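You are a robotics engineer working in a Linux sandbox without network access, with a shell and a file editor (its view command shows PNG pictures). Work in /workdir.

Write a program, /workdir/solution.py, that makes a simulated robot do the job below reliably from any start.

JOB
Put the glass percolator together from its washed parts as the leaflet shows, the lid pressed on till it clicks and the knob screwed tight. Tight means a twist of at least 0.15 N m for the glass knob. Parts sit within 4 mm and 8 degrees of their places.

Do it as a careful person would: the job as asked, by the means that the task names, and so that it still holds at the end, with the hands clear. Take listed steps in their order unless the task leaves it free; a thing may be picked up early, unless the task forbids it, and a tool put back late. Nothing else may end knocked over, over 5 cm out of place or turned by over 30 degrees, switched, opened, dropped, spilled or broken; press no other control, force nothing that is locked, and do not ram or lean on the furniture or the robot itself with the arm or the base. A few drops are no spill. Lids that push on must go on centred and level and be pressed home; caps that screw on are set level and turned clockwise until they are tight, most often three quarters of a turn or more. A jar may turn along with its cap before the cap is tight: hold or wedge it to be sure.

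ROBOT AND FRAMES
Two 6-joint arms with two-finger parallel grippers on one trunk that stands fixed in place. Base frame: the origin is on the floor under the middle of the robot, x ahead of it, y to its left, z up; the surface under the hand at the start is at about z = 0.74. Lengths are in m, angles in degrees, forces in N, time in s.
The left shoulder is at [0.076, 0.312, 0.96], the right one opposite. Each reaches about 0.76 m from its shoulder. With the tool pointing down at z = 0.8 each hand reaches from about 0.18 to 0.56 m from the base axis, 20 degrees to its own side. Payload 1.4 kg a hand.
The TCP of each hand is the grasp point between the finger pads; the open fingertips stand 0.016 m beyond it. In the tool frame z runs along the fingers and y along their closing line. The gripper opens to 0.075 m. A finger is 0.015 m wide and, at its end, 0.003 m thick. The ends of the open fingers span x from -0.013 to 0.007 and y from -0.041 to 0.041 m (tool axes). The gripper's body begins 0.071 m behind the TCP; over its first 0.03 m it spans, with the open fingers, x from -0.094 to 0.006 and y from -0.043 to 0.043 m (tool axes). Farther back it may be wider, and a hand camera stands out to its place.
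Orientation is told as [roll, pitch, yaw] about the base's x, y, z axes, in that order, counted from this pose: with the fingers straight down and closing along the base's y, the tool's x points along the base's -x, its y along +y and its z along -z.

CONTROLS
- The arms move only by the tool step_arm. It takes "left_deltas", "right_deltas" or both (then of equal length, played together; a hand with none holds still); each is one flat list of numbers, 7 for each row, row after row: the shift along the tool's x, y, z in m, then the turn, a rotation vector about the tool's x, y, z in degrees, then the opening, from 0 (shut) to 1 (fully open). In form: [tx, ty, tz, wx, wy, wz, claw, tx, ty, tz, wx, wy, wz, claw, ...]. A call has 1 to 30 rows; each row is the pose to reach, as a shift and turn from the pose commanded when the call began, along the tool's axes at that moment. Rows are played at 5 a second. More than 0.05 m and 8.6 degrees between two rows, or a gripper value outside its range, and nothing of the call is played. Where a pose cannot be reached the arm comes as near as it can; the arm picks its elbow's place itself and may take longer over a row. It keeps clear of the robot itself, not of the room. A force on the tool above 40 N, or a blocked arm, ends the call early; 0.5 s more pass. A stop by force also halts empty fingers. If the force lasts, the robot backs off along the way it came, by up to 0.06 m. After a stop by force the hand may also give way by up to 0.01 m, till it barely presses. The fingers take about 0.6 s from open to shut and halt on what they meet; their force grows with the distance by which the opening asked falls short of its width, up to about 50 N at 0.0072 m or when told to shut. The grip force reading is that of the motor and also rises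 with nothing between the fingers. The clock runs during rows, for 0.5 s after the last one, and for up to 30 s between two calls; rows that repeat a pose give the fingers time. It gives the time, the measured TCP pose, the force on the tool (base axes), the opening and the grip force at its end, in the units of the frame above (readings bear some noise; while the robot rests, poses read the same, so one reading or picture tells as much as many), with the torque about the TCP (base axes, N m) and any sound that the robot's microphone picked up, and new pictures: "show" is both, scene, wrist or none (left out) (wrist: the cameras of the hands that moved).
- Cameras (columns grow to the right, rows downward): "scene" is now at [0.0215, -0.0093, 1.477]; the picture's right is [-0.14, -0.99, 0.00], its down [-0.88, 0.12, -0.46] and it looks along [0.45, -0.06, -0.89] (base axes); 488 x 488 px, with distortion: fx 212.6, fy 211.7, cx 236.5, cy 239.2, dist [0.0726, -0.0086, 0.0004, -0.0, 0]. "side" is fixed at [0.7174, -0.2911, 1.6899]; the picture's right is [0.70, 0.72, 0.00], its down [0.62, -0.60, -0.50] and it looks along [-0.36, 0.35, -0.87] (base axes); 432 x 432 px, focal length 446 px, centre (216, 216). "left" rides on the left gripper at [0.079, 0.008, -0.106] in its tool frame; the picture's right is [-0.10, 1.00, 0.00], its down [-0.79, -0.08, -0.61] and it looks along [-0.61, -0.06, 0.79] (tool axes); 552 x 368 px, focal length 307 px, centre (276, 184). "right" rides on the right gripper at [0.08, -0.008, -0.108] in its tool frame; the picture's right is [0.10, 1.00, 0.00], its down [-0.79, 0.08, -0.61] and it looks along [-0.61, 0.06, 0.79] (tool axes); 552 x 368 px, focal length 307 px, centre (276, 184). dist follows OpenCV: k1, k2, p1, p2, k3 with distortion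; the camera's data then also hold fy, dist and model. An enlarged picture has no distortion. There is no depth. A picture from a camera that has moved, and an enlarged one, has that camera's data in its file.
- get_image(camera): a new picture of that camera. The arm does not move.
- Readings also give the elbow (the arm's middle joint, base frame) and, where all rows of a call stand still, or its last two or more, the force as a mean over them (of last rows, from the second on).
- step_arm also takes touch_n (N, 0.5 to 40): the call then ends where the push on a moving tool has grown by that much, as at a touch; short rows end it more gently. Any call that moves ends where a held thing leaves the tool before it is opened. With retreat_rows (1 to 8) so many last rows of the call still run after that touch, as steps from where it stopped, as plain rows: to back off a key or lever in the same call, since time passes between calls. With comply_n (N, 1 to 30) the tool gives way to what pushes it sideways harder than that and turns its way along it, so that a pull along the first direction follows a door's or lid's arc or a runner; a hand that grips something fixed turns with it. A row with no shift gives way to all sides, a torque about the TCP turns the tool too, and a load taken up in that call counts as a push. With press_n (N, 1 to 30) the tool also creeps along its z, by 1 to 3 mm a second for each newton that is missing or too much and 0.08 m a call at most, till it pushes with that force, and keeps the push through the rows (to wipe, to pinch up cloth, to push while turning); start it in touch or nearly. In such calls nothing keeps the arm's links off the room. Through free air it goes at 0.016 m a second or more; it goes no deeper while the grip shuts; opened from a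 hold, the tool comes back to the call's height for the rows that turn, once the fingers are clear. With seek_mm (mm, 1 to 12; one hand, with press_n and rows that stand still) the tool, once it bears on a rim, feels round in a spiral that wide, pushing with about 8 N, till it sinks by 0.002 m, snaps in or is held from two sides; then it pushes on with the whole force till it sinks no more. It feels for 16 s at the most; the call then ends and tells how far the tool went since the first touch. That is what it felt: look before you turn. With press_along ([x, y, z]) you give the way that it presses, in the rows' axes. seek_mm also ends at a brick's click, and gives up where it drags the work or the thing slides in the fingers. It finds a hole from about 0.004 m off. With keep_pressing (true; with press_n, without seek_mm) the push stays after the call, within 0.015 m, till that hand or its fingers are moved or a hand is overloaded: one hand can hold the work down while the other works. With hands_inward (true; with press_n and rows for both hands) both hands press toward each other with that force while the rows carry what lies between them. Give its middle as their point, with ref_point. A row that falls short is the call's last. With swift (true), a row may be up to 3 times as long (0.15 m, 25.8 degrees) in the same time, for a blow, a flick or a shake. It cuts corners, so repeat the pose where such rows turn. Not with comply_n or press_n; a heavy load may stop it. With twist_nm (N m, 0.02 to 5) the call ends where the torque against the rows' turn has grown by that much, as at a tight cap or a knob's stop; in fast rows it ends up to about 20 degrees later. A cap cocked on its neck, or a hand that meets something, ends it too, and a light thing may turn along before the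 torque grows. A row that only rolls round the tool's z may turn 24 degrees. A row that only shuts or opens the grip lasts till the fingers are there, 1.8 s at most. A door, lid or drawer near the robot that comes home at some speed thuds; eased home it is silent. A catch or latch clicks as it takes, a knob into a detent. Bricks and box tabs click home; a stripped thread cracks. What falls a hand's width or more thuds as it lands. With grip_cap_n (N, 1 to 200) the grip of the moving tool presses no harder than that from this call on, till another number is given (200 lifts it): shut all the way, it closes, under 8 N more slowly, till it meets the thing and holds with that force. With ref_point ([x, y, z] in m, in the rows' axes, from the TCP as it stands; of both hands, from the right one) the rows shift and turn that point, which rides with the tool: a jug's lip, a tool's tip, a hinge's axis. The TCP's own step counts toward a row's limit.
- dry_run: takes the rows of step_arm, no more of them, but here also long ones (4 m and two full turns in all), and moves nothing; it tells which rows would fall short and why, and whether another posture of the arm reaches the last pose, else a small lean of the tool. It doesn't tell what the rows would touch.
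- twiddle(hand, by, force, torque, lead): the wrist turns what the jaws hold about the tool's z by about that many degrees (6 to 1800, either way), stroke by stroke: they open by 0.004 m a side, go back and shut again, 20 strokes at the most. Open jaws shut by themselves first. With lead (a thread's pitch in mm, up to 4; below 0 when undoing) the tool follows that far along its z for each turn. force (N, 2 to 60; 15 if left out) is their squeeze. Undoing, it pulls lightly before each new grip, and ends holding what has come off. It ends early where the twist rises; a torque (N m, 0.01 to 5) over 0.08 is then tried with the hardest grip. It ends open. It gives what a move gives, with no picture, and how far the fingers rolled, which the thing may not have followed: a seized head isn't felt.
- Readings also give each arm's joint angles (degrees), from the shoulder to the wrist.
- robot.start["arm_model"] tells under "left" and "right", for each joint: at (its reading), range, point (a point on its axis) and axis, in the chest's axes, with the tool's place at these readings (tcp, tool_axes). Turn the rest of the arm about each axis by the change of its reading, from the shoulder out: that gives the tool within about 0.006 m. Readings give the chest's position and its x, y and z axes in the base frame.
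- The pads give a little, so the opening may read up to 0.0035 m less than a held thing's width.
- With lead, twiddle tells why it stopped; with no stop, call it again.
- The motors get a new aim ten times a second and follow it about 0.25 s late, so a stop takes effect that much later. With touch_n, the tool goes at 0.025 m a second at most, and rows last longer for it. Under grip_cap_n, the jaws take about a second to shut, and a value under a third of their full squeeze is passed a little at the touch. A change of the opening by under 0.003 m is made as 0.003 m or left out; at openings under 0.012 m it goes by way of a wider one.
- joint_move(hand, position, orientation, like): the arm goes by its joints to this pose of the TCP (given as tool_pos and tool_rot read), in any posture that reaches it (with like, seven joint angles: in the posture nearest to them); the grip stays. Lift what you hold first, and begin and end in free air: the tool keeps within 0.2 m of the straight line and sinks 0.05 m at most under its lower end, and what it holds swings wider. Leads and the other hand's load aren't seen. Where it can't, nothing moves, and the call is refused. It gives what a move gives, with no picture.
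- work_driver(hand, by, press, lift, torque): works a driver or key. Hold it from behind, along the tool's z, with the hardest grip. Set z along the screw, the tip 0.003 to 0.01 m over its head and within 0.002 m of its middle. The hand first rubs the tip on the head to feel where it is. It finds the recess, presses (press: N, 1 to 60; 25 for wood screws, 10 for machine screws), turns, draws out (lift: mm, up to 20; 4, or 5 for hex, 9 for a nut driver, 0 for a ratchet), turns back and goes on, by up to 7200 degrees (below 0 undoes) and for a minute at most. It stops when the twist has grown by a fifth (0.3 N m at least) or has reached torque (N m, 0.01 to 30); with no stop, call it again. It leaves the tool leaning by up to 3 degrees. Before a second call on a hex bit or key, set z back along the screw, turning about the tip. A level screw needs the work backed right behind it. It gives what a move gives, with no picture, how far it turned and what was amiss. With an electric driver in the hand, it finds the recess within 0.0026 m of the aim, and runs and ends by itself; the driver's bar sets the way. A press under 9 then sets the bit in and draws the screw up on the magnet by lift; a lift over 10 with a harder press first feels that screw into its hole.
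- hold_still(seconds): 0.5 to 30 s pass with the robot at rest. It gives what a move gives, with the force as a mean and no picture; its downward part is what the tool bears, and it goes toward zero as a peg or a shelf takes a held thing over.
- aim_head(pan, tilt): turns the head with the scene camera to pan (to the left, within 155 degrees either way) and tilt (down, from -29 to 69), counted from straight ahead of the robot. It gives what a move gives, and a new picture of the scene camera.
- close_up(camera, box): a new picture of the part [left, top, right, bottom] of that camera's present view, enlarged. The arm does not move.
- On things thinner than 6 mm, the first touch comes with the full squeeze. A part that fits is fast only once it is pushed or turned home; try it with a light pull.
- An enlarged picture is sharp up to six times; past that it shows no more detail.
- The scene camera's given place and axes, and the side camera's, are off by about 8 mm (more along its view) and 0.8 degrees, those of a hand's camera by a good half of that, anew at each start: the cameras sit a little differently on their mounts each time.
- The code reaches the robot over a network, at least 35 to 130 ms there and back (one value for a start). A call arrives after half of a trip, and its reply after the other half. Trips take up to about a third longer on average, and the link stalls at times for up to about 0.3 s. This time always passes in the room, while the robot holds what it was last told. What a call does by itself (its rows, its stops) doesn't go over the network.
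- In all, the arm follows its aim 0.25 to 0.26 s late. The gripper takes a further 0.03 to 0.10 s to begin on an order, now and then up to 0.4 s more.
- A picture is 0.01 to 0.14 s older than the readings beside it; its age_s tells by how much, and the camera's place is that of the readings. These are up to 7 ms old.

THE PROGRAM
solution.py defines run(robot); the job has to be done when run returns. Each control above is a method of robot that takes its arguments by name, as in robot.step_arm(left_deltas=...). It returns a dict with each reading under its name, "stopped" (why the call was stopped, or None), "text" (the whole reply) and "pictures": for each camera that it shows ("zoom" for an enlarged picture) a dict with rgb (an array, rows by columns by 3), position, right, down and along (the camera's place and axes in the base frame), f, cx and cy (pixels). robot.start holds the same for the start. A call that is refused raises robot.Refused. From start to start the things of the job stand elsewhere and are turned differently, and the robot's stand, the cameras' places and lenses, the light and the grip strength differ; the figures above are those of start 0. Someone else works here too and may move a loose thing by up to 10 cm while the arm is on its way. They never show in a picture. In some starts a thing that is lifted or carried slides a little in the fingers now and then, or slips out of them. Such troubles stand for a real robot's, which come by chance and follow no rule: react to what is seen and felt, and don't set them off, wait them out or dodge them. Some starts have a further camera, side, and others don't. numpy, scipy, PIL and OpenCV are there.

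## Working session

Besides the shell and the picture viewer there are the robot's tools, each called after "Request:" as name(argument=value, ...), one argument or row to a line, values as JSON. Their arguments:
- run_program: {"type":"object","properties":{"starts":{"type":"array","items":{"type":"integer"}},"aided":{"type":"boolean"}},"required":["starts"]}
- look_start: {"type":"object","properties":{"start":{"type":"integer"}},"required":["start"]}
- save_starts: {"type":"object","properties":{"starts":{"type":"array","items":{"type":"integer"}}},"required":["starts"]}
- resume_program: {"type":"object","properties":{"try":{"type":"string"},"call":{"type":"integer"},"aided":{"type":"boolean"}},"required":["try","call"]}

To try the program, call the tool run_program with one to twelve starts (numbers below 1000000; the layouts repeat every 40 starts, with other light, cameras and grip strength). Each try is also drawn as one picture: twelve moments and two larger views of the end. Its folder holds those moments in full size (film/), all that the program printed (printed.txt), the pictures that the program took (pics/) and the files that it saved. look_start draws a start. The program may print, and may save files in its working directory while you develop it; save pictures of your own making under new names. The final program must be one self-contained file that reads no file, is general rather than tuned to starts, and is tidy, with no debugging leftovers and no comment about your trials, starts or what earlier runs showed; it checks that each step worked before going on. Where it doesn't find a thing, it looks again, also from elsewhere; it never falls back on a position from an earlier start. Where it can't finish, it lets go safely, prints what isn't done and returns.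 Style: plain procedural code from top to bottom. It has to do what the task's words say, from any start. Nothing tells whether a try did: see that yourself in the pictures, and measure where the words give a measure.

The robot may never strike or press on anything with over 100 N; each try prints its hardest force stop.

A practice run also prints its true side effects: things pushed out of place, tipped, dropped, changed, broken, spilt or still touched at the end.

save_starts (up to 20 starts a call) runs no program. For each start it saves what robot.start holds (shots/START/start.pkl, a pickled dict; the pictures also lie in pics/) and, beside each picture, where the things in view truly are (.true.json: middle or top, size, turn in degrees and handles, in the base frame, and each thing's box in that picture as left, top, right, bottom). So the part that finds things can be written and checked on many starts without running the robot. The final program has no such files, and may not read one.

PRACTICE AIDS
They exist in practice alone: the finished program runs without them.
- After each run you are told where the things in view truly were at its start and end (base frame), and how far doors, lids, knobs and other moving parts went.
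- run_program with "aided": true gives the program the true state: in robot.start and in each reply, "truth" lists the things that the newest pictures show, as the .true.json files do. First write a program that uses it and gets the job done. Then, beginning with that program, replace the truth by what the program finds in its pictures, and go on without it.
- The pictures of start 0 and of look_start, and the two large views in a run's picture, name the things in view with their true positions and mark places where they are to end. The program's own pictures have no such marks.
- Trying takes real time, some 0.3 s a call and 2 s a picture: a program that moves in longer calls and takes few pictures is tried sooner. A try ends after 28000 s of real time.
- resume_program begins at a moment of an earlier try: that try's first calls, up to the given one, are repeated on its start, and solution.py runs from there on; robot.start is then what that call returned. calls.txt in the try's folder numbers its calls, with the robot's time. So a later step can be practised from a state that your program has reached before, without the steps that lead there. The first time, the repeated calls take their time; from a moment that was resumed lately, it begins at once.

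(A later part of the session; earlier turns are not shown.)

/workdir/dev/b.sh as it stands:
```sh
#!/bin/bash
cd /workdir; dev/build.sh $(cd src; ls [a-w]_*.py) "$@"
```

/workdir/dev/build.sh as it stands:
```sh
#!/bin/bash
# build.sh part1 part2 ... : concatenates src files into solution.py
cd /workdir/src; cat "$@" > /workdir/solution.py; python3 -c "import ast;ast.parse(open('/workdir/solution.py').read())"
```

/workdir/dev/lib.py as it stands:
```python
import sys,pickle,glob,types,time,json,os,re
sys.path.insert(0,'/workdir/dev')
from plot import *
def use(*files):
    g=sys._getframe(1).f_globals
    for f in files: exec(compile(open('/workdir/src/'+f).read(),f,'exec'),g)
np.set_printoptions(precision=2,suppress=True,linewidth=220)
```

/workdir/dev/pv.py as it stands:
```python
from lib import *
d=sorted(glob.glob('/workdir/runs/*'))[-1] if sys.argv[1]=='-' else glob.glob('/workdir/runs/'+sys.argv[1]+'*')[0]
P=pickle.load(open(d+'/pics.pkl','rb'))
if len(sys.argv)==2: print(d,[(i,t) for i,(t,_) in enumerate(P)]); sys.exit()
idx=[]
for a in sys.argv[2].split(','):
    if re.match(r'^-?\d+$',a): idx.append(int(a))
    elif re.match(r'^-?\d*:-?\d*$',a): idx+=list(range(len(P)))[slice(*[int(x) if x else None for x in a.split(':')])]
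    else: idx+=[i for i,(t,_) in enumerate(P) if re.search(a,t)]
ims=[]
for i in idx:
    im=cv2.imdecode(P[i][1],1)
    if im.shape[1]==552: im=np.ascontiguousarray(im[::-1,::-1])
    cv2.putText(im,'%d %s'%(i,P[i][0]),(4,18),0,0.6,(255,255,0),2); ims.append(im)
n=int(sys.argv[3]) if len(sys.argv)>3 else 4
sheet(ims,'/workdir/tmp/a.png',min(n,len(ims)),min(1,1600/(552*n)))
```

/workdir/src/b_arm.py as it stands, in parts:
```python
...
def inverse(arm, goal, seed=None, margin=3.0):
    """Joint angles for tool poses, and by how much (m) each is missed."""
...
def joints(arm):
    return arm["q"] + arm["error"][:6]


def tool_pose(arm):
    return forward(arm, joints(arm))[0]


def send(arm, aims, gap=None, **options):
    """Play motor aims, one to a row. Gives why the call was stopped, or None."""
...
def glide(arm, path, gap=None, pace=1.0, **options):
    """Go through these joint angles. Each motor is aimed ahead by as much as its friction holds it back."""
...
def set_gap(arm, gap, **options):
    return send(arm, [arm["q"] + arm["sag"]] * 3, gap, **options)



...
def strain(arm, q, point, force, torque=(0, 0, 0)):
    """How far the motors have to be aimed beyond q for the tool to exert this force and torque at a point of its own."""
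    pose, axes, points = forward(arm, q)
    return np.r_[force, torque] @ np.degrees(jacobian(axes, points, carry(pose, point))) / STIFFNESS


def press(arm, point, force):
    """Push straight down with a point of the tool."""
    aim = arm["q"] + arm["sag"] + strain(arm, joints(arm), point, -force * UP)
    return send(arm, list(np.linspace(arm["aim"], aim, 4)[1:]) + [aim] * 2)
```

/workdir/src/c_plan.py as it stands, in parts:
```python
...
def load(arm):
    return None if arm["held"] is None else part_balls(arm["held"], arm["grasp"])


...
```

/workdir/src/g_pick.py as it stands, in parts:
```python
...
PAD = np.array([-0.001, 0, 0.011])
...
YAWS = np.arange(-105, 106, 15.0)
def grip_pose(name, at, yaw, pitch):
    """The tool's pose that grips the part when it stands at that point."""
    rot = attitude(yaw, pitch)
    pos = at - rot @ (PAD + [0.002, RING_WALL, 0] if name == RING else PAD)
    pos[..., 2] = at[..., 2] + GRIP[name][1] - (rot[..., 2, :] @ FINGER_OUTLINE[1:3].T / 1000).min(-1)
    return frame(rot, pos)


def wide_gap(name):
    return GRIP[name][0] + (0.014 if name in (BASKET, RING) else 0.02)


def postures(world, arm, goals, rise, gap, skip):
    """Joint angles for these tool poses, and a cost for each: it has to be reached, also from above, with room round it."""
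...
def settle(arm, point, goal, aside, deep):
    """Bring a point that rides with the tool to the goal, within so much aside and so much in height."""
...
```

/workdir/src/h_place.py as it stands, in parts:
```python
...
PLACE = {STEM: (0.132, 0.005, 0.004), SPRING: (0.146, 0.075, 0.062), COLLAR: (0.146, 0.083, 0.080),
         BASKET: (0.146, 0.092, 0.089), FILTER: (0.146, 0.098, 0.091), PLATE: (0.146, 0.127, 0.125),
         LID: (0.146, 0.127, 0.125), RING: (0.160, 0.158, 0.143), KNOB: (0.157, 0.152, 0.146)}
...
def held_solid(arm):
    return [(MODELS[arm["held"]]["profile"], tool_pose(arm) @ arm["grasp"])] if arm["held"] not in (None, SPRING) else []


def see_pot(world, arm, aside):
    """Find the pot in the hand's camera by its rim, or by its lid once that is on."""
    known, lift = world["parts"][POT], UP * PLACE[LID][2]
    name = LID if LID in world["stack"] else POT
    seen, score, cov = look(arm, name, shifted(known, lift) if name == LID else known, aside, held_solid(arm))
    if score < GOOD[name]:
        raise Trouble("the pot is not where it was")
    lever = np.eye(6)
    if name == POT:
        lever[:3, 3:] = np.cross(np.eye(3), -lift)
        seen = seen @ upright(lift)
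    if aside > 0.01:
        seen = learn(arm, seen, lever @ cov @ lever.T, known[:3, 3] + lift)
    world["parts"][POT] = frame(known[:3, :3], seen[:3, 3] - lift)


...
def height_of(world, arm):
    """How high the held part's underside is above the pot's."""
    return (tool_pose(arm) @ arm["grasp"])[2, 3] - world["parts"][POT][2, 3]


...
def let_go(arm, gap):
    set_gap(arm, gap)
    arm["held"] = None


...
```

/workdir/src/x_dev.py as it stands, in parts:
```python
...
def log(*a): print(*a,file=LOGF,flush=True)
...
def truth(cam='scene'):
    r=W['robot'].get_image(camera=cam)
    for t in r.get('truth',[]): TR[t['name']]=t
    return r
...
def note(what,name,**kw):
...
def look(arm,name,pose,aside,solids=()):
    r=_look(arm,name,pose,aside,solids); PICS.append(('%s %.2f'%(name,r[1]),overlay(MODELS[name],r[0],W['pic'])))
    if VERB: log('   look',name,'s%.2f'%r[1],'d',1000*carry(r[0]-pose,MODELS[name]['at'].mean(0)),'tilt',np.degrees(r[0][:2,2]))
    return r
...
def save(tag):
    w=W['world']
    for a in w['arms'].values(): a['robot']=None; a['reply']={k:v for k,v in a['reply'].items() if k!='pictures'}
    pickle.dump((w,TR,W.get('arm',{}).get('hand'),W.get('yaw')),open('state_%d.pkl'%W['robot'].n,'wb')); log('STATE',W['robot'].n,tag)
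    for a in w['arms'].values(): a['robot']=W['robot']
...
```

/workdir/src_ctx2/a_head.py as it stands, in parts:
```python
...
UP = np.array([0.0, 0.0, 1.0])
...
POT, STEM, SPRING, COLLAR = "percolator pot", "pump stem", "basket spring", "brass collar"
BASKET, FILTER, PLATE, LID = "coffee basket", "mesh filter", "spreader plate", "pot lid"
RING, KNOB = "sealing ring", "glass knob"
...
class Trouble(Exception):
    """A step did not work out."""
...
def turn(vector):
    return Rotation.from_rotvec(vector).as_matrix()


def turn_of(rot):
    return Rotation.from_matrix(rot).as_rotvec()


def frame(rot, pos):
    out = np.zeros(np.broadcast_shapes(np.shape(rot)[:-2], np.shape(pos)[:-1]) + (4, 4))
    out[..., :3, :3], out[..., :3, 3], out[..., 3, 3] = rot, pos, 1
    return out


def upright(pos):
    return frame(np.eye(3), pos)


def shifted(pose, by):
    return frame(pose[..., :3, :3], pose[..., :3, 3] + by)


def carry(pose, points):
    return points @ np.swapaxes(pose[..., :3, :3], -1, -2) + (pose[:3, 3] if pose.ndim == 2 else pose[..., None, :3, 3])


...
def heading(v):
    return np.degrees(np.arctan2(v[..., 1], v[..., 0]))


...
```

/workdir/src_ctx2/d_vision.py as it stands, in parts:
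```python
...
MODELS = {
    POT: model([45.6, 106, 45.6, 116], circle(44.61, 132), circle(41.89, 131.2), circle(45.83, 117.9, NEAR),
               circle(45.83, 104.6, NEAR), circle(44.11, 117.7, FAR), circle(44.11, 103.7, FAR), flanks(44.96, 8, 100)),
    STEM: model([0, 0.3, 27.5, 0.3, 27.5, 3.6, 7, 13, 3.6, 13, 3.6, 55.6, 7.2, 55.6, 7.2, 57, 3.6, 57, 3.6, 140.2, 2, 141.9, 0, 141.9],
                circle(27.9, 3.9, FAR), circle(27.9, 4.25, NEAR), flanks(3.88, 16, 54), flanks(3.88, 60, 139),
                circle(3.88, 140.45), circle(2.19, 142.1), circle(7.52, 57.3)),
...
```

```bash
cd /workdir && cut -c1-130 runs/025_start3/log.txt | grep -v "look\| err "
```

```text
  pressed  true-pot [-1.1   0.78] z 153 tilt 0 | bel [ -1.61  -0.24 151.36] F [-0. -0.  9.]
 10 got 9.9 tz 0.08 F [-2. -2.  9.] z 151.3 | knob -120.0 0.893 tilt 0 lid 171.0 pot -60.0 [0.344, -0.109]
 20 got 9.9 tz 0.06 F [-2. -3. 10.] z 151.2 | knob -129.0 0.892 tilt 0 lid 171.0 pot -60.0 [0.344, -0.109]
 30 got 10.2 tz 0.08 F [-2. -3. 11.] z 151.3 | knob -139.0 0.892 tilt 0 lid 171.0 pot -60.0 [0.344, -0.109]
 40 got 10.3 tz 0.06 F [-3. -4. 10.] z 151.3 | knob -150.0 0.892 tilt 0 lid 171.0 pot -60.0 [0.344, -0.108]
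 51 got 10.2 tz 0.04 F [-2. -4. 10.] z 151.6 | knob -160.0 0.892 tilt 1 lid 171.0 pot -60.0 [0.344, -0.108]
 61 got 10.4 tz 0.09 F [-3. -3. 10.] z 151.9 | knob -170.0 0.892 tilt 1 lid 171.0 pot -60.0 [0.344, -0.108]
 71 got 9.9 tz 0.09 F [-3. -2. 10.] z 152.3 | knob -180.0 0.892 tilt 1 lid 170.0 pot -61.0 [0.345, -0.107]
 81 got 10.3 tz 0.06 F [-3. -2. 10.] z 152.4 | knob 170.0 0.892 tilt 2 lid 170.0 pot -61.0 [0.345, -0.107]
 91 got 10.0 tz 0.05 F [-4. -2. 10.] z 152.7 | knob 160.0 0.892 tilt 2 lid 169.0 pot -62.0 [0.345, -0.107]
regrip [ 1.76  0.18 25.41]
101 got 9.4 tz 0.10 F [2. 1. 8.] z 151.2 | knob 150.0 0.892 tilt 0 lid 169.0 pot -62.0 [0.343, -0.107]
111 got 10.2 tz 0.07 F [3. 1. 8.] z 150.8 | knob 140.0 0.892 tilt 0 lid 169.0 pot -62.0 [0.343, -0.107]
121 got 9.9 tz 0.09 F [3. 1. 9.] z 150.9 | knob 130.0 0.892 tilt 0 lid 169.0 pot -62.0 [0.343, -0.107]
130 got 9.7 tz 0.08 F [3. 1. 8.] z 151.0 | knob 120.0 0.892 tilt 0 lid 169.0 pot -62.0 [0.343, -0.107]
140 got 10.1 tz 0.10 F [-2. -2.  9.] z 150.7 | knob 110.0 0.892 tilt 0 lid 169.0 pot -62.0 [0.343, -0.107]
151 got 10.3 tz 0.09 F [-2. -3. 10.] z 150.6 | knob 99.0 0.892 tilt 0 lid 169.0 pot -62.0 [0.343, -0.107]
161 got 10.4 tz 0.09 F [-2. -4. 11.] z 150.6 | knob 89.0 0.892 tilt 0 lid 169.0 pot -62.0 [0.343, -0.107]
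171 got 10.3 tz 0.09 F [-2. -3. 10.] z 151.1 | knob 79.0 0.892 tilt 1 lid 169.0 pot -62.0 [0.344, -0.107]
182 got 10.4 tz 0.09 F [-2. -3. 10.] z 151.3 | knob 68.0 0.892 tilt 1 lid 169.0 pot -62.0 [0.344, -0.106]
regrip [-0.05  0.21 26.65]
191 got 9.5 tz 0.09 F [3. 1. 8.] z 150.6 | knob 59.0 0.892 tilt 0 lid 169.0 pot -62.0 [0.343, -0.107]
201 got 9.9 tz 0.08 F [3. 1. 9.] z 150.5 | knob 49.0 0.891 tilt 0 lid 169.0 pot -62.0 [0.343, -0.107]
212 got 10.3 tz 0.06 F [4. 1. 8.] z 150.5 | knob 39.0 0.891 tilt 0 lid 169.0 pot -62.0 [0.343, -0.107]
222 got 10.1 tz 0.07 F [3. 1. 9.] z 150.4 | knob 28.0 0.891 tilt 0 lid 169.0 pot -62.0 [0.343, -0.107]
232 got 10.2 tz 0.05 F [-1. -2.  9.] z 149.9 | knob 18.0 0.891 tilt 0 lid 169.0 pot -62.0 [0.343, -0.107]
242 got 10.1 tz 0.09 F [-2. -3. 11.] z 149.9 | knob 8.0 0.891 tilt 0 lid 169.0 pot -62.0 [0.343, -0.107]
252 got 10.5 tz 0.06 F [-2. -4. 10.] z 150.2 | knob -2.0 0.891 tilt 0 lid 169.0 pot -62.0 [0.343, -0.106]
263 got 10.4 tz 0.09 F [-2. -3. 10.] z 150.2 | knob -13.0 0.891 tilt 0 lid 169.0 pot -62.0 [0.343, -0.106]
273 got 10.2 tz 0.09 F [-3. -4. 11.] z 150.4 | knob -23.0 0.891 tilt 1 lid 169.0 pot -63.0 [0.343, -0.106]
regrip [-3.11  0.25 28.55]
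282 got 9.4 tz 0.09 F [2. 1. 8.] z 150.2 | knob -32.0 0.891 tilt 0 lid 169.0 pot -62.0 [0.344, -0.105]
292 got 9.9 tz 0.09 F [3. 1. 8.] z 149.9 | knob -42.0 0.891 tilt 0 lid 169.0 pot -62.0 [0.344, -0.105]
302 got 10.2 tz 0.09 F [4. 1. 9.] z 149.9 | knob -53.0 0.891 tilt 0 lid 169.0 pot -62.0 [0.344, -0.105]
312 got 9.7 tz 0.11 F [3. 1. 8.] z 149.8 | knob -62.0 0.891 tilt 0 lid 169.0 pot -63.0 [0.344, -0.105]
322 got 9.9 tz 0.07 F [-2. -2. 10.] z 149.4 | knob -72.0 0.891 tilt 0 lid 169.0 pot -63.0 [0.344, -0.105]
332 got 9.8 tz 0.08 F [-2. -2. 11.] z 149.3 | knob -82.0 0.891 tilt 0 lid 169.0 pot -63.0 [0.344, -0.105]
342 got 9.9 tz 0.06 F [-1. -3. 11.] z 149.5 | knob -92.0 0.891 tilt 0 lid 169.0 pot -63.0 [0.344, -0.105]
352 got 10.4 tz 0.10 F [-2. -3. 10.] z 149.5 | knob -102.0 0.891 tilt 0 lid 169.0 pot -63.0 [0.344, -0.105]
362 got 10.0 tz 0.08 F [-2. -3. 10.] z 149.5 | knob -112.0 0.891 tilt 0 lid 169.0 pot -63.0 [0.344, -0.105]
regrip [-8.35  0.01 32.23]
372 got 10.2 tz 0.08 F [4. 1. 9.] z 149.5 | knob -116.0 0.891 tilt 0 lid 169.0 pot -62.0 [0.344, -0.105]
382 got 10.1 tz 0.11 F [4. 1. 9.] z 149.5 | knob -126.0 0.891 tilt 0 lid 169.0 pot -62.0 [0.344, -0.105]
392 got 9.9 tz 0.11 F [3. 0. 8.] z 149.4 | knob -136.0 0.89 tilt 0 lid 169.0 pot -62.0 [0.344, -0.105]
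403 got 10.2 tz 0.10 F [3. 1. 8.] z 149.2 | knob -146.0 0.89 tilt 0 lid 169.0 pot -62.0 [0.344, -0.105]
413 got 10.0 tz 0.09 F [-1. -2. 11.] z 148.9 | knob -156.0 0.89 tilt 0 lid 169.0 pot -62.0 [0.344, -0.105]
423 got 10.1 tz 0.09 F [-1. -3. 11.] z 148.8 | knob -166.0 0.89 tilt 0 lid 169.0 pot -62.0 [0.344, -0.105]
433 got 10.3 tz 0.12 F [-1. -3. 11.] z 148.5 | knob -176.0 0.89 tilt 0 lid 169.0 pot -62.0 [0.344, -0.105]
443 got 10.3 tz 0.11 F [-2. -4. 11.] z 148.7 | knob 174.0 0.89 tilt 0 lid 169.0 pot -62.0 [0.344, -0.105]
453 got 10.3 tz 0.07 F [-1. -4. 10.] z 148.7 | knob 163.0 0.89 tilt 0 lid 169.0 pot -62.0 [0.344, -0.105]
```

```bash
cd /workdir && cat > src/i_knob.py <<'E'


# ---------------------------------------------------------------- screwing the knob tight

STROKE, NOTCH = 90.0, 10.0


def twist(arm, by, force):
    """Turn the held knob clockwise about the vertical while pressing on it. Gives the torque that this took."""
    start, middle = tool_pose(arm), carry(arm["grasp"], UP * 0.01)
    centre = carry(start, middle)
    turns = turn(np.outer(np.radians(np.linspace(0, by, 4)[1:]), -UP))
    path = inverse(arm, frame(turns, centre - turns @ centre) @ start, joints(arm), 1.0)[0]
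    lead = arm["sag"] - arm["error"][:6] + np.clip((path[-1] - joints(arm)) / 0.25, -1, 1) * arm["friction"]
    aims = [q + lead + strain(arm, q, middle, -force * UP) for q in path]
    if send(arm, aims + aims[-1:] * 2):
        raise Trouble("the arm cannot turn the knob")
    now, reply = tool_pose(arm), arm["reply"]
    lever = now[:3, 3] - carry(now, middle)
    return (reply[arm["hand"] + "_torque"] + np.cross(lever, reply.get(arm["hand"] + "_mean force", arm["force"])))[2]


def regrip(world, arm, yaw, pitch):
    """Let go of the knob, turn the hand back round it to that yaw and grip it again."""
    height = height_of(world, arm)
    press(arm, PAD, 0)
    let_go(arm, wide_gap(KNOB))
    yaws = np.linspace(heading(tool_pose(arm)[:3, 1]) - 90, yaw, 8)
    glide(arm, inverse(arm, grip_pose(KNOB, world["parts"][POT][:3, 3] + UP * (height + 0.003), yaws, pitch), joints(arm), 1.0)[0], pace=0.8)
    see_pot(world, arm, 0.006)
    at = world["parts"][POT][:3, 3] + UP * np.clip(height, PLACE[KNOB][2], PLACE[KNOB][1])
    settle(arm, PAD, carry(grip_pose(KNOB, at, yaw, pitch), PAD), 0.001, 0.0012)
    set_gap(arm, 0, grip_cap_n=200)
    send(arm, [arm["aim"]] * 2)
    arm["held"], arm["grasp"] = KNOB, np.linalg.inv(tool_pose(arm)) @ upright(at)
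E
cat > src/y_t.py <<'E'
RESUME=('024',346)
def job(world):
    arm=W['arm']; robot=W['robot']; h=arm['hand']; P=8; total=0; n=0
    press(arm,PAD,P)
    for stroke in range(12):
        regrip(world,arm,36+45,-22); press(arm,PAD,P); save('stroke')
        for k in range(9):
            t0=tool_pose(arm); tz=twist(arm,10 if P<10 else 5,P); t1=tool_pose(arm); got=-np.degrees(turn_of(t1[:3,:3]@t0[:3,:3].T))[2]; total+=got
            if k==8 or tz>0.13:
                truth(h); log('%3.0f P%d got %.1f tz %.2f z %.1f | knob %s %s tilt %s lid %s pot %s %s'%(total,P,got,tz,height_of(world,arm)*1000,TR[KNOB]['yaw'],TR[KNOB]['foot_top_z'][0],TR[KNOB]['tilt'],TR[LID]['yaw'],TR[POT]['yaw'],TR[POT]['centre'][:2]))
            if tz>0.15:
                n+=1
                if n%3==0:
                    P+=6; press(arm,PAD,P)
                    if P>32: return
E
dev/b.sh x_dev.py y_t.py
```

```text
(no output)
```

Request:
resume_program(
  try="024_start3",
  call=346,
  aided=true,
)

```text
start 3: the program ran to its end; ended at 497 s after 5 calls; force stops 0; side effects: none; picture: runs/026_start3/film.png
truly, at the start (base frame, m): percolator pot middle [0.345, -0.108, 0.806], turned -61.0 degrees; pump stem middle [0.548, 0.309, 0.811], turned -114.0 degrees; basket spring middle [0.418, 0.291, 0.749], turned -108.0 degrees; brass collar middle [0.338, 0.378, 0.744], turned 102.0 degrees; coffee basket middle [0.504, -0.213, 0.758], turned -22.0 degrees; mesh filter middle [0.587, 0.078, 0.75], turned 167.0 degrees; spreader plate middle [0.269, 0.098, 0.748], turned -81.0 degrees; sealing ring middle [0.475, 0.118, 0.762], turned -59.0 degrees; pot lid middle [0.579, -0.358, 0.756], turned 129.0 degrees; glass knob middle [0.585, -0.21, 0.754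], turned -136.0 degrees; draining board middle [0.449, 0.16, 0.75], turned -59.0 degrees
truly, at the end (base frame, m): percolator pot middle [0.344, -0.109, 0.806], turned -60.0 degrees; sealing ring middle [0.337, -0.098, 0.885], turned -148.0 degrees; pot lid middle [0.337, -0.097, 0.881], turned 171.0 degrees; glass knob middle [0.337, -0.097, 0.907], turned -110.0 degrees; draining board middle [0.449, 0.16, 0.75], turned -59.0 degrees; leaflet middle [0.751, -0.027, 0.873], turned -89.0 degrees
TROUBLE the pot is not where it was
```

```bash
cd /workdir && cut -c1-130 runs/026_start3/log.txt | grep -v "look\| err "
```

```text
(no output)
```

```bash
cd /workdir && cat runs/026_start3/log.txt | head -3; python3 dev/pv.py 026 -1 2
```

```text
   look pot lid s0.41 d [-1.97  0.75  0.65] tilt [0.31 0.12]
left err [ 0.02  0.43  0.17  2.3   0.27 -1.04  0.32 -1.08  7.84 -1.26 -5.96] kick [0.75 1.54 1.   1.77 1.15 0.92 0.68 1.85 1.   1.56 1.15 0.92]
right err [-0.05  0.31 -0.09 -1.27 -1.1   1.34 -0.02 -0.65 -7.82 -3.96 -2.33] kick [0.63 1.77 1.   1.22 1.15 0.92 0.68 1.6  1.   1.28 1.15 0.92]
```

View /workdir/tmp/a.png

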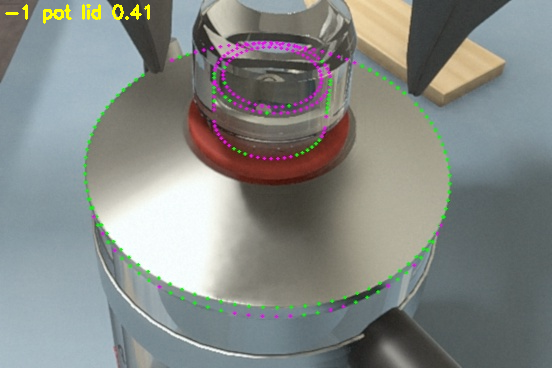

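```bash
cd /workdir && python3 - <<'E'
s=open('src/h_place.py').read()
s=s.replace('''    seen, score, cov = look(arm, name, shifted(known, lift) if name == LID else known, aside, held_solid(arm))
''','''    solids = held_solid(arm) + [(MODELS[part]["profile"], known @ pose) for part, pose in world["stack"].items() if part in (RING, KNOB)]
    seen, score, cov = look(arm, name, shifted(known, lift) if name == LID else known, aside, solids)
''')
open('src/h_place.py','w').write(s)
s=open('src/i_knob.py').read()
s=s.replace('''    let_go(arm, wide_gap(KNOB))
''','''    let_go(arm, wide_gap(KNOB))
    world["stack"][KNOB] = upright(UP * height)
''')
open('src/i_knob.py','w').write(s)
E
dev/b.sh x_dev.py y_t.py
```

```text
(no output)
```

Request:
resume_program(
  try="024_start3",
  call=346,
  aided=true,
)

```text
start 3: the program ran to its end; ended at 891 s after 251 calls; force stops 0; side effects: pc knob is still touched; picture: runs/027_start3/film.png
truly, at the start (base frame, m): percolator pot middle [0.345, -0.108, 0.806], turned -61.0 degrees; pump stem middle [0.548, 0.309, 0.811], turned -114.0 degrees; basket spring middle [0.418, 0.291, 0.749], turned -108.0 degrees; brass collar middle [0.338, 0.378, 0.744], turned 102.0 degrees; coffee basket middle [0.504, -0.213, 0.758], turned -22.0 degrees; mesh filter middle [0.587, 0.078, 0.75], turned 167.0 degrees; spreader plate middle [0.269, 0.098, 0.748], turned -81.0 degrees; sealing ring middle [0.475, 0.118, 0.762], turned -59.0 degrees; pot lid middle [0.579, -0.358, 0.756], turned 129.0 degrees; glass knob middle [0.585, -0.21, 0.754], turned -136.0 degrees; draining board middle [0.449, 0.16, 0.75], turned -59.0 degrees
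truly, at the end (base frame, m): percolator pot middle [0.343, -0.106, 0.806], turned -68.0 degrees; sealing ring middle [0.339, -0.094, 0.885], turned -156.0 degrees; pot lid middle [0.339, -0.094, 0.881], turned 163.0 degrees; glass knob middle [0.339, -0.094, 0.901], turned -117.0 degrees; draining board middle [0.449, 0.16, 0.75], turned -59.0 degrees; leaflet middle [0.751, -0.027, 0.873], turned -89.0 degrees
```

```bash
cd /workdir && cut -c1-130 runs/027_start3/log.txt | grep -v "look\| err "
```

```text
STATE 357 stroke
 90 P8 got 10.3 tz 0.11 z 151.1 | knob 159.0 0.892 tilt 1 lid 171.0 pot -61.0 [0.344, -0.108]
STATE 375 stroke
181 P8 got 10.3 tz 0.06 z 150.7 | knob 68.0 0.892 tilt 1 lid 170.0 pot -61.0 [0.344, -0.107]
STATE 393 stroke
271 P8 got 10.2 tz 0.07 z 149.7 | knob -23.0 0.891 tilt 1 lid 169.0 pot -62.0 [0.344, -0.107]
STATE 416 stroke
362 P8 got 10.3 tz 0.06 z 149.3 | knob -114.0 0.891 tilt 1 lid 168.0 pot -63.0 [0.344, -0.106]
STATE 441 stroke
454 P8 got 10.2 tz 0.07 z 148.9 | knob 154.0 0.89 tilt 1 lid 167.0 pot -64.0 [0.344, -0.105]
STATE 462 stroke
545 P8 got 10.1 tz 0.08 z 148.2 | knob 64.0 0.89 tilt 1 lid 167.0 pot -64.0 [0.344, -0.105]
STATE 481 stroke
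636 P8 got 10.3 tz 0.05 z 147.3 | knob -28.0 0.889 tilt 1 lid 166.0 pot -65.0 [0.344, -0.105]
STATE 503 stroke
727 P8 got 10.1 tz 0.04 z 146.5 | knob -118.0 0.889 tilt 1 lid 165.0 pot -66.0 [0.344, -0.105]
STATE 524 stroke
817 P8 got 9.9 tz 0.06 z 145.4 | knob 153.0 0.888 tilt 0 lid 165.0 pot -66.0 [0.344, -0.105]
STATE 547 stroke
908 P8 got 10.0 tz 0.06 z 144.8 | knob 62.0 0.888 tilt 1 lid 164.0 pot -67.0 [0.343, -0.105]
STATE 569 stroke
998 P8 got 10.0 tz 0.05 z 145.0 | knob -28.0 0.887 tilt 0 lid 164.0 pot -68.0 [0.343, -0.105]
STATE 587 stroke
1088 P8 got 10.0 tz 0.09 z 144.6 | knob -117.0 0.887 tilt 0 lid 163.0 pot -68.0 [0.343, -0.106]
```

```bash
cd /workdir && python3 - <<'E'
s=open('src/i_knob.py').read()
s=s.replace('''    height = height_of(world, arm)
''','''    height = PLACE[KNOB][1] - 0.001
''').replace("UP * np.clip(height, PLACE[KNOB][2], PLACE[KNOB][1])","UP * height")
open('src/i_knob.py','w').write(s)
E
sed -i "s/RESUME=.*/RESUME=('027',587)/; s/range(12)/range(5)/; s/if k==8 or tz>0.13/if k==8 or tz>0.115 or P>8/" src/y_t.py; dev/b.sh x_dev.py y_t.py
```

```text
(no output)
```

Request:
resume_program(
  try="027_start3",
  call=587,
  aided=true,
)

```text
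start 3: the program ran to its end; ended at 983 s after 83 calls; force stops 0; side effects: pc knob is still touched; picture: runs/028_start3/film.png
truly, at the start (base frame, m): percolator pot middle [0.345, -0.108, 0.806], turned -61.0 degrees; pump stem middle [0.548, 0.309, 0.811], turned -114.0 degrees; basket spring middle [0.418, 0.291, 0.749], turned -108.0 degrees; brass collar middle [0.338, 0.378, 0.744], turned 102.0 degrees; coffee basket middle [0.504, -0.213, 0.758], turned -22.0 degrees; mesh filter middle [0.587, 0.078, 0.75], turned 167.0 degrees; spreader plate middle [0.269, 0.098, 0.748], turned -81.0 degrees; sealing ring middle [0.475, 0.118, 0.762], turned -59.0 degrees; pot lid middle [0.579, -0.358, 0.756], turned 129.0 degrees; glass knob middle [0.585, -0.21, 0.754], turned -136.0 degrees; draining board middle [0.449, 0.16, 0.75], turned -59.0 degrees
truly, at the end (base frame, m): percolator pot middle [0.328, -0.113, 0.806], turned -102.0 degrees; sealing ring middle [0.331, -0.101, 0.885], turned 138.0 degrees; pot lid middle [0.331, -0.101, 0.881], turned 100.0 degrees; glass knob middle [0.331, -0.101, 0.901], turned 154.0 degrees; draining board middle [0.449, 0.16, 0.75], turned -59.0 degrees; leaflet middle [0.751, -0.027, 0.873], turned -89.0 degrees
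```

```bash
cd /workdir && cut -c1-130 runs/028_start3/log.txt | grep -v "look\| err "
```

```text
STATE 600 stroke
 91 P8 got 10.2 tz 0.07 z 149.6 | knob -118.0 0.887 tilt 0 lid 163.0 pot -69.0 [0.343, -0.106]
STATE 622 stroke
110 P8 got 9.8 tz 0.13 z 150.3 | knob -138.0 0.887 tilt 0 lid 157.0 pot -75.0 [0.34, -0.111]
120 P8 got 9.3 tz 0.19 z 150.0 | knob -147.0 0.887 tilt 0 lid 151.0 pot -80.0 [0.337, -0.113]
129 P8 got 9.3 tz 0.20 z 150.3 | knob -156.0 0.887 tilt 0 lid 143.0 pot -88.0 [0.333, -0.114]
138 P8 got 9.2 tz 0.21 z 150.0 | knob -165.0 0.887 tilt 0 lid 135.0 pot -95.0 [0.331, -0.113]
142 P14 got 3.9 tz 0.23 z 149.3 | knob -169.0 0.887 tilt 0 lid 133.0 pot -95.0 [0.33, -0.113]
146 P14 got 3.8 tz 0.23 z 149.2 | knob -173.0 0.887 tilt 0 lid 130.0 pot -97.0 [0.33, -0.113]
149 P14 got 3.9 tz 0.20 z 149.5 | knob -176.0 0.887 tilt 0 lid 126.0 pot -98.0 [0.329, -0.112]
153 P20 got 3.7 tz 0.27 z 148.2 | knob -180.0 0.887 tilt 0 lid 124.0 pot -99.0 [0.329, -0.112]
STATE 651 stroke
157 P20 got 3.7 tz 0.24 z 148.8 | knob 177.0 0.887 tilt 0 lid 121.0 pot -99.0 [0.329, -0.112]
161 P20 got 3.7 tz 0.23 z 148.6 | knob 174.0 0.887 tilt 0 lid 118.0 pot -100.0 [0.329, -0.112]
164 P26 got 3.5 tz 0.28 z 146.0 | knob 171.0 0.887 tilt 0 lid 116.0 pot -100.0 [0.329, -0.112]
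168 P26 got 3.6 tz 0.26 z 145.7 | knob 168.0 0.887 tilt 0 lid 113.0 pot -100.0 [0.329, -0.113]
171 P26 got 3.8 tz 0.27 z 145.5 | knob 165.0 0.887 tilt 0 lid 110.0 pot -101.0 [0.328, -0.113]
175 P32 got 3.3 tz 0.32 z 141.5 | knob 161.0 0.887 tilt 0 lid 107.0 pot -102.0 [0.328, -0.113]
178 P32 got 3.5 tz 0.33 z 141.2 | knob 158.0 0.887 tilt 0 lid 103.0 pot -102.0 [0.328, -0.113]
182 P32 got 3.6 tz 0.29 z 140.9 | knob 154.0 0.887 tilt 0 lid 100.0 pot -102.0 [0.328, -0.113]
```

```bash
cd /workdir && cat >> src/i_knob.py <<'E'


def stroke_yaws(world, arm, pitch):
    """The yaws between which the hand can turn the knob."""
    at = world["parts"][POT][:3, 3] + UP * PLACE[KNOB][1]
    yaws = heading(at - arm["base"]) + YAWS
    cost = postures(world, arm, grip_pose(KNOB, at, yaws, pitch), 0.01, wide_gap(KNOB), (POT, KNOB))[1]
    for steps in (8, 6, 4, 2):
        worst = np.array([cost[k:k + steps + 1].max() for k in range(len(yaws) - steps)])
        if worst.min() < (1.2 if steps > 4 else np.inf):
            return yaws[worst.argmin() + steps], yaws[worst.argmin()]
    raise Trouble("the hand has no room to turn the knob")


def screw_knob(world, arm, pitch):
    """Run the knob down stroke by stroke. Once it stiffens, press hard, so that lid and pot stay put, and tighten it."""
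    first, last = stroke_yaws(world, arm, pitch)
    idle, stiff, turned = [], [], 0.0
    press(arm, PAD, 8)
    while turned < MOST_TURN and len(stiff) < 10:
        regrip(world, arm, first, pitch)
        left = first - last
        while left > 0 and len(stiff) < 10:
            force, by = (HARD_PRESS, 6.0) if stiff else (LIGHT_PRESS, 12.0)
            if left == first - last or len(stiff) == 1:
                press(arm, PAD, force)
            torque = twist(arm, by, force)
            left, turned = left - by, turned + by
            extra = torque - np.median(idle) if len(idle) > 4 else 0.0
            note("twist", KNOB, turned=turned, torque=torque, extra=extra, force=force)
            if extra > 0.08:
                stiff.append(extra)
            else:
                idle, stiff = idle + [torque], []
            if len(stiff) > 3 and np.mean(stiff[-3:]) > TIGHT + 0.05:
                break
        else:
            continue
        break
    press(arm, PAD, 0)
    if len(stiff) < 4 or np.mean(np.sort(stiff)[-4:]) < TIGHT:
        raise Trouble("the knob does not get tight")
E
sed -i 's/^STROKE, NOTCH = .*/TIGHT, MOST_TURN = 0.15, 1700\nLIGHT_PRESS, HARD_PRESS = 16, 33/' src/i_knob.py
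python3 - <<'E'
import pickle,numpy as np
for k in range(0,28):
    s=pickle.load(open('/workdir/shots/%d/start.pkl'%k,'rb')); p=s['pictures']['scene']; h=s['pictures']['left']
    print(k,p['rgb'].shape[:2],round(p['f']),round(p['cx']),round(p['cy']),np.round(p['position'],2),h['rgb'].shape[:2],round(h['f']),end=' | ' if k%2==0 else '\n')
E
```

```text
0 (488, 488) 213 236 239 [ 0.02 -0.01  1.48] (368, 552) 307 | 1 (488, 488) 210 236 239 [ 0.02 -0.    1.48] (368, 552) 307
2 (488, 488) 222 236 239 [ 0.03 -0.01  1.49] (368, 552) 307 | 3 (488, 488) 181 236 239 [ 0.02 -0.    1.48] (368, 552) 307
4 (488, 488) 217 236 239 [ 0.02 -0.01  1.48] (368, 552) 307 | 5 (488, 488) 210 236 239 [ 0.03 -0.    1.48] (368, 552) 307
6 (488, 488) 225 236 239 [ 0.01 -0.    1.47] (368, 552) 307 | 7 (488, 488) 231 236 239 [ 0.02 -0.01  1.48] (368, 552) 307
8 (488, 488) 208 236 239 [ 0.02 -0.02  1.48] (368, 552) 307 | 9 (488, 488) 217 236 239 [0.03 0.   1.49] (368, 552) 307
10 (488, 488) 175 236 239 [0.02 0.02 1.48] (368, 552) 307 | 11 (488, 488) 195 236 239 [ 0.03 -0.    1.48] (368, 552) 307
12 (488, 488) 232 236 239 [ 0.03 -0.03  1.49] (368, 552) 307 | 13 (488, 488) 238 236 239 [ 0.03 -0.02  1.49] (368, 552) 307
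14 (488, 488) 226 236 239 [0.02 0.   1.47] (368, 552) 307 | 15 (488, 488) 233 236 239 [ 0.02 -0.    1.48] (368, 552) 307
16 (488, 488) 216 236 239 [ 0.02 -0.02  1.48] (368, 552) 307 | 17 (488, 488) 221 236 239 [0.02 0.01 1.47] (368, 552) 307
18 (488, 488) 195 236 239 [ 0.02 -0.01  1.48] (368, 552) 307 | 19 (488, 488) 211 236 239 [ 0.02 -0.    1.48] (368, 552) 307
20 (488, 488) 215 236 239 [ 0.03 -0.02  1.49] (368, 552) 307 | 21 (488, 488) 172 236 239 [ 0.02 -0.02  1.48] (368, 552) 307
22 (488, 488) 200 236 239 [ 0.02 -0.02  1.47] (368, 552) 307 | 23 (488, 488) 207 236 239 [0.03 0.   1.49] (368, 552) 307
24 (488, 488) 220 236 239 [ 0.02 -0.03  1.48] (368, 552) 307 | 25 (488, 488) 208 236 239 [0.03 0.01 1.48] (368, 552) 307
26 (488, 488) 215 236 239 [ 0.03 -0.02  1.49] (368, 552) 307 | 27 (488, 488) 245 236 239 [ 0.03 -0.01  1.48] (368, 552) 307
```

```bash
cd /workdir && python3 - <<'E'
import json,glob,numpy as np
names=set()
for k in range(28):
    T={t['name']:t for f in glob.glob('/workdir/shots/%d/pics/*.true.json'%k) for t in json.load(open(f))['things']}
    names|=set(T)
    for n,t in T.items():
        if 'bag' in n or 'leaf' in n: print(k,n[:4],t['centre'][:2],t['yaw'],end=' | ')
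print(names, [t['size'] for n,t in T.items()][-2:])
E
grep -ho "[a-z ]*\(bag\|leaflet\) middle [^;]*" runs/*/*.txt | sort -u | head; ls runs/019_start3
```

```text
10 leaf [0.588, 0.48] -43.0 | 15 leaf [0.672, 0.001] -94.0 | 17 leaf [0.678, 0.111] -93.0 | 25 coff [0.813, -0.451] -104.0 | {'pump stem', 'pot lid', 'percolator pot', 'leaflet', 'coffee bag', 'mesh filter', 'basket spring', 'coffee basket', 'brass collar', 'spreader plate', 'sealing ring', 'draining board', 'glass knob'} [[0.038, 0.038, 0.028], [0.17, 0.064, 0.021]]
calls.txt
film
film.png
log.txt
pics
pics.pkl
printed.txt
solution.py
state_11.pkl
state_122.pkl
state_165.pkl
state_202.pkl
state_242.pkl
state_266.pkl
state_40.pkl
state_73.pkl
```

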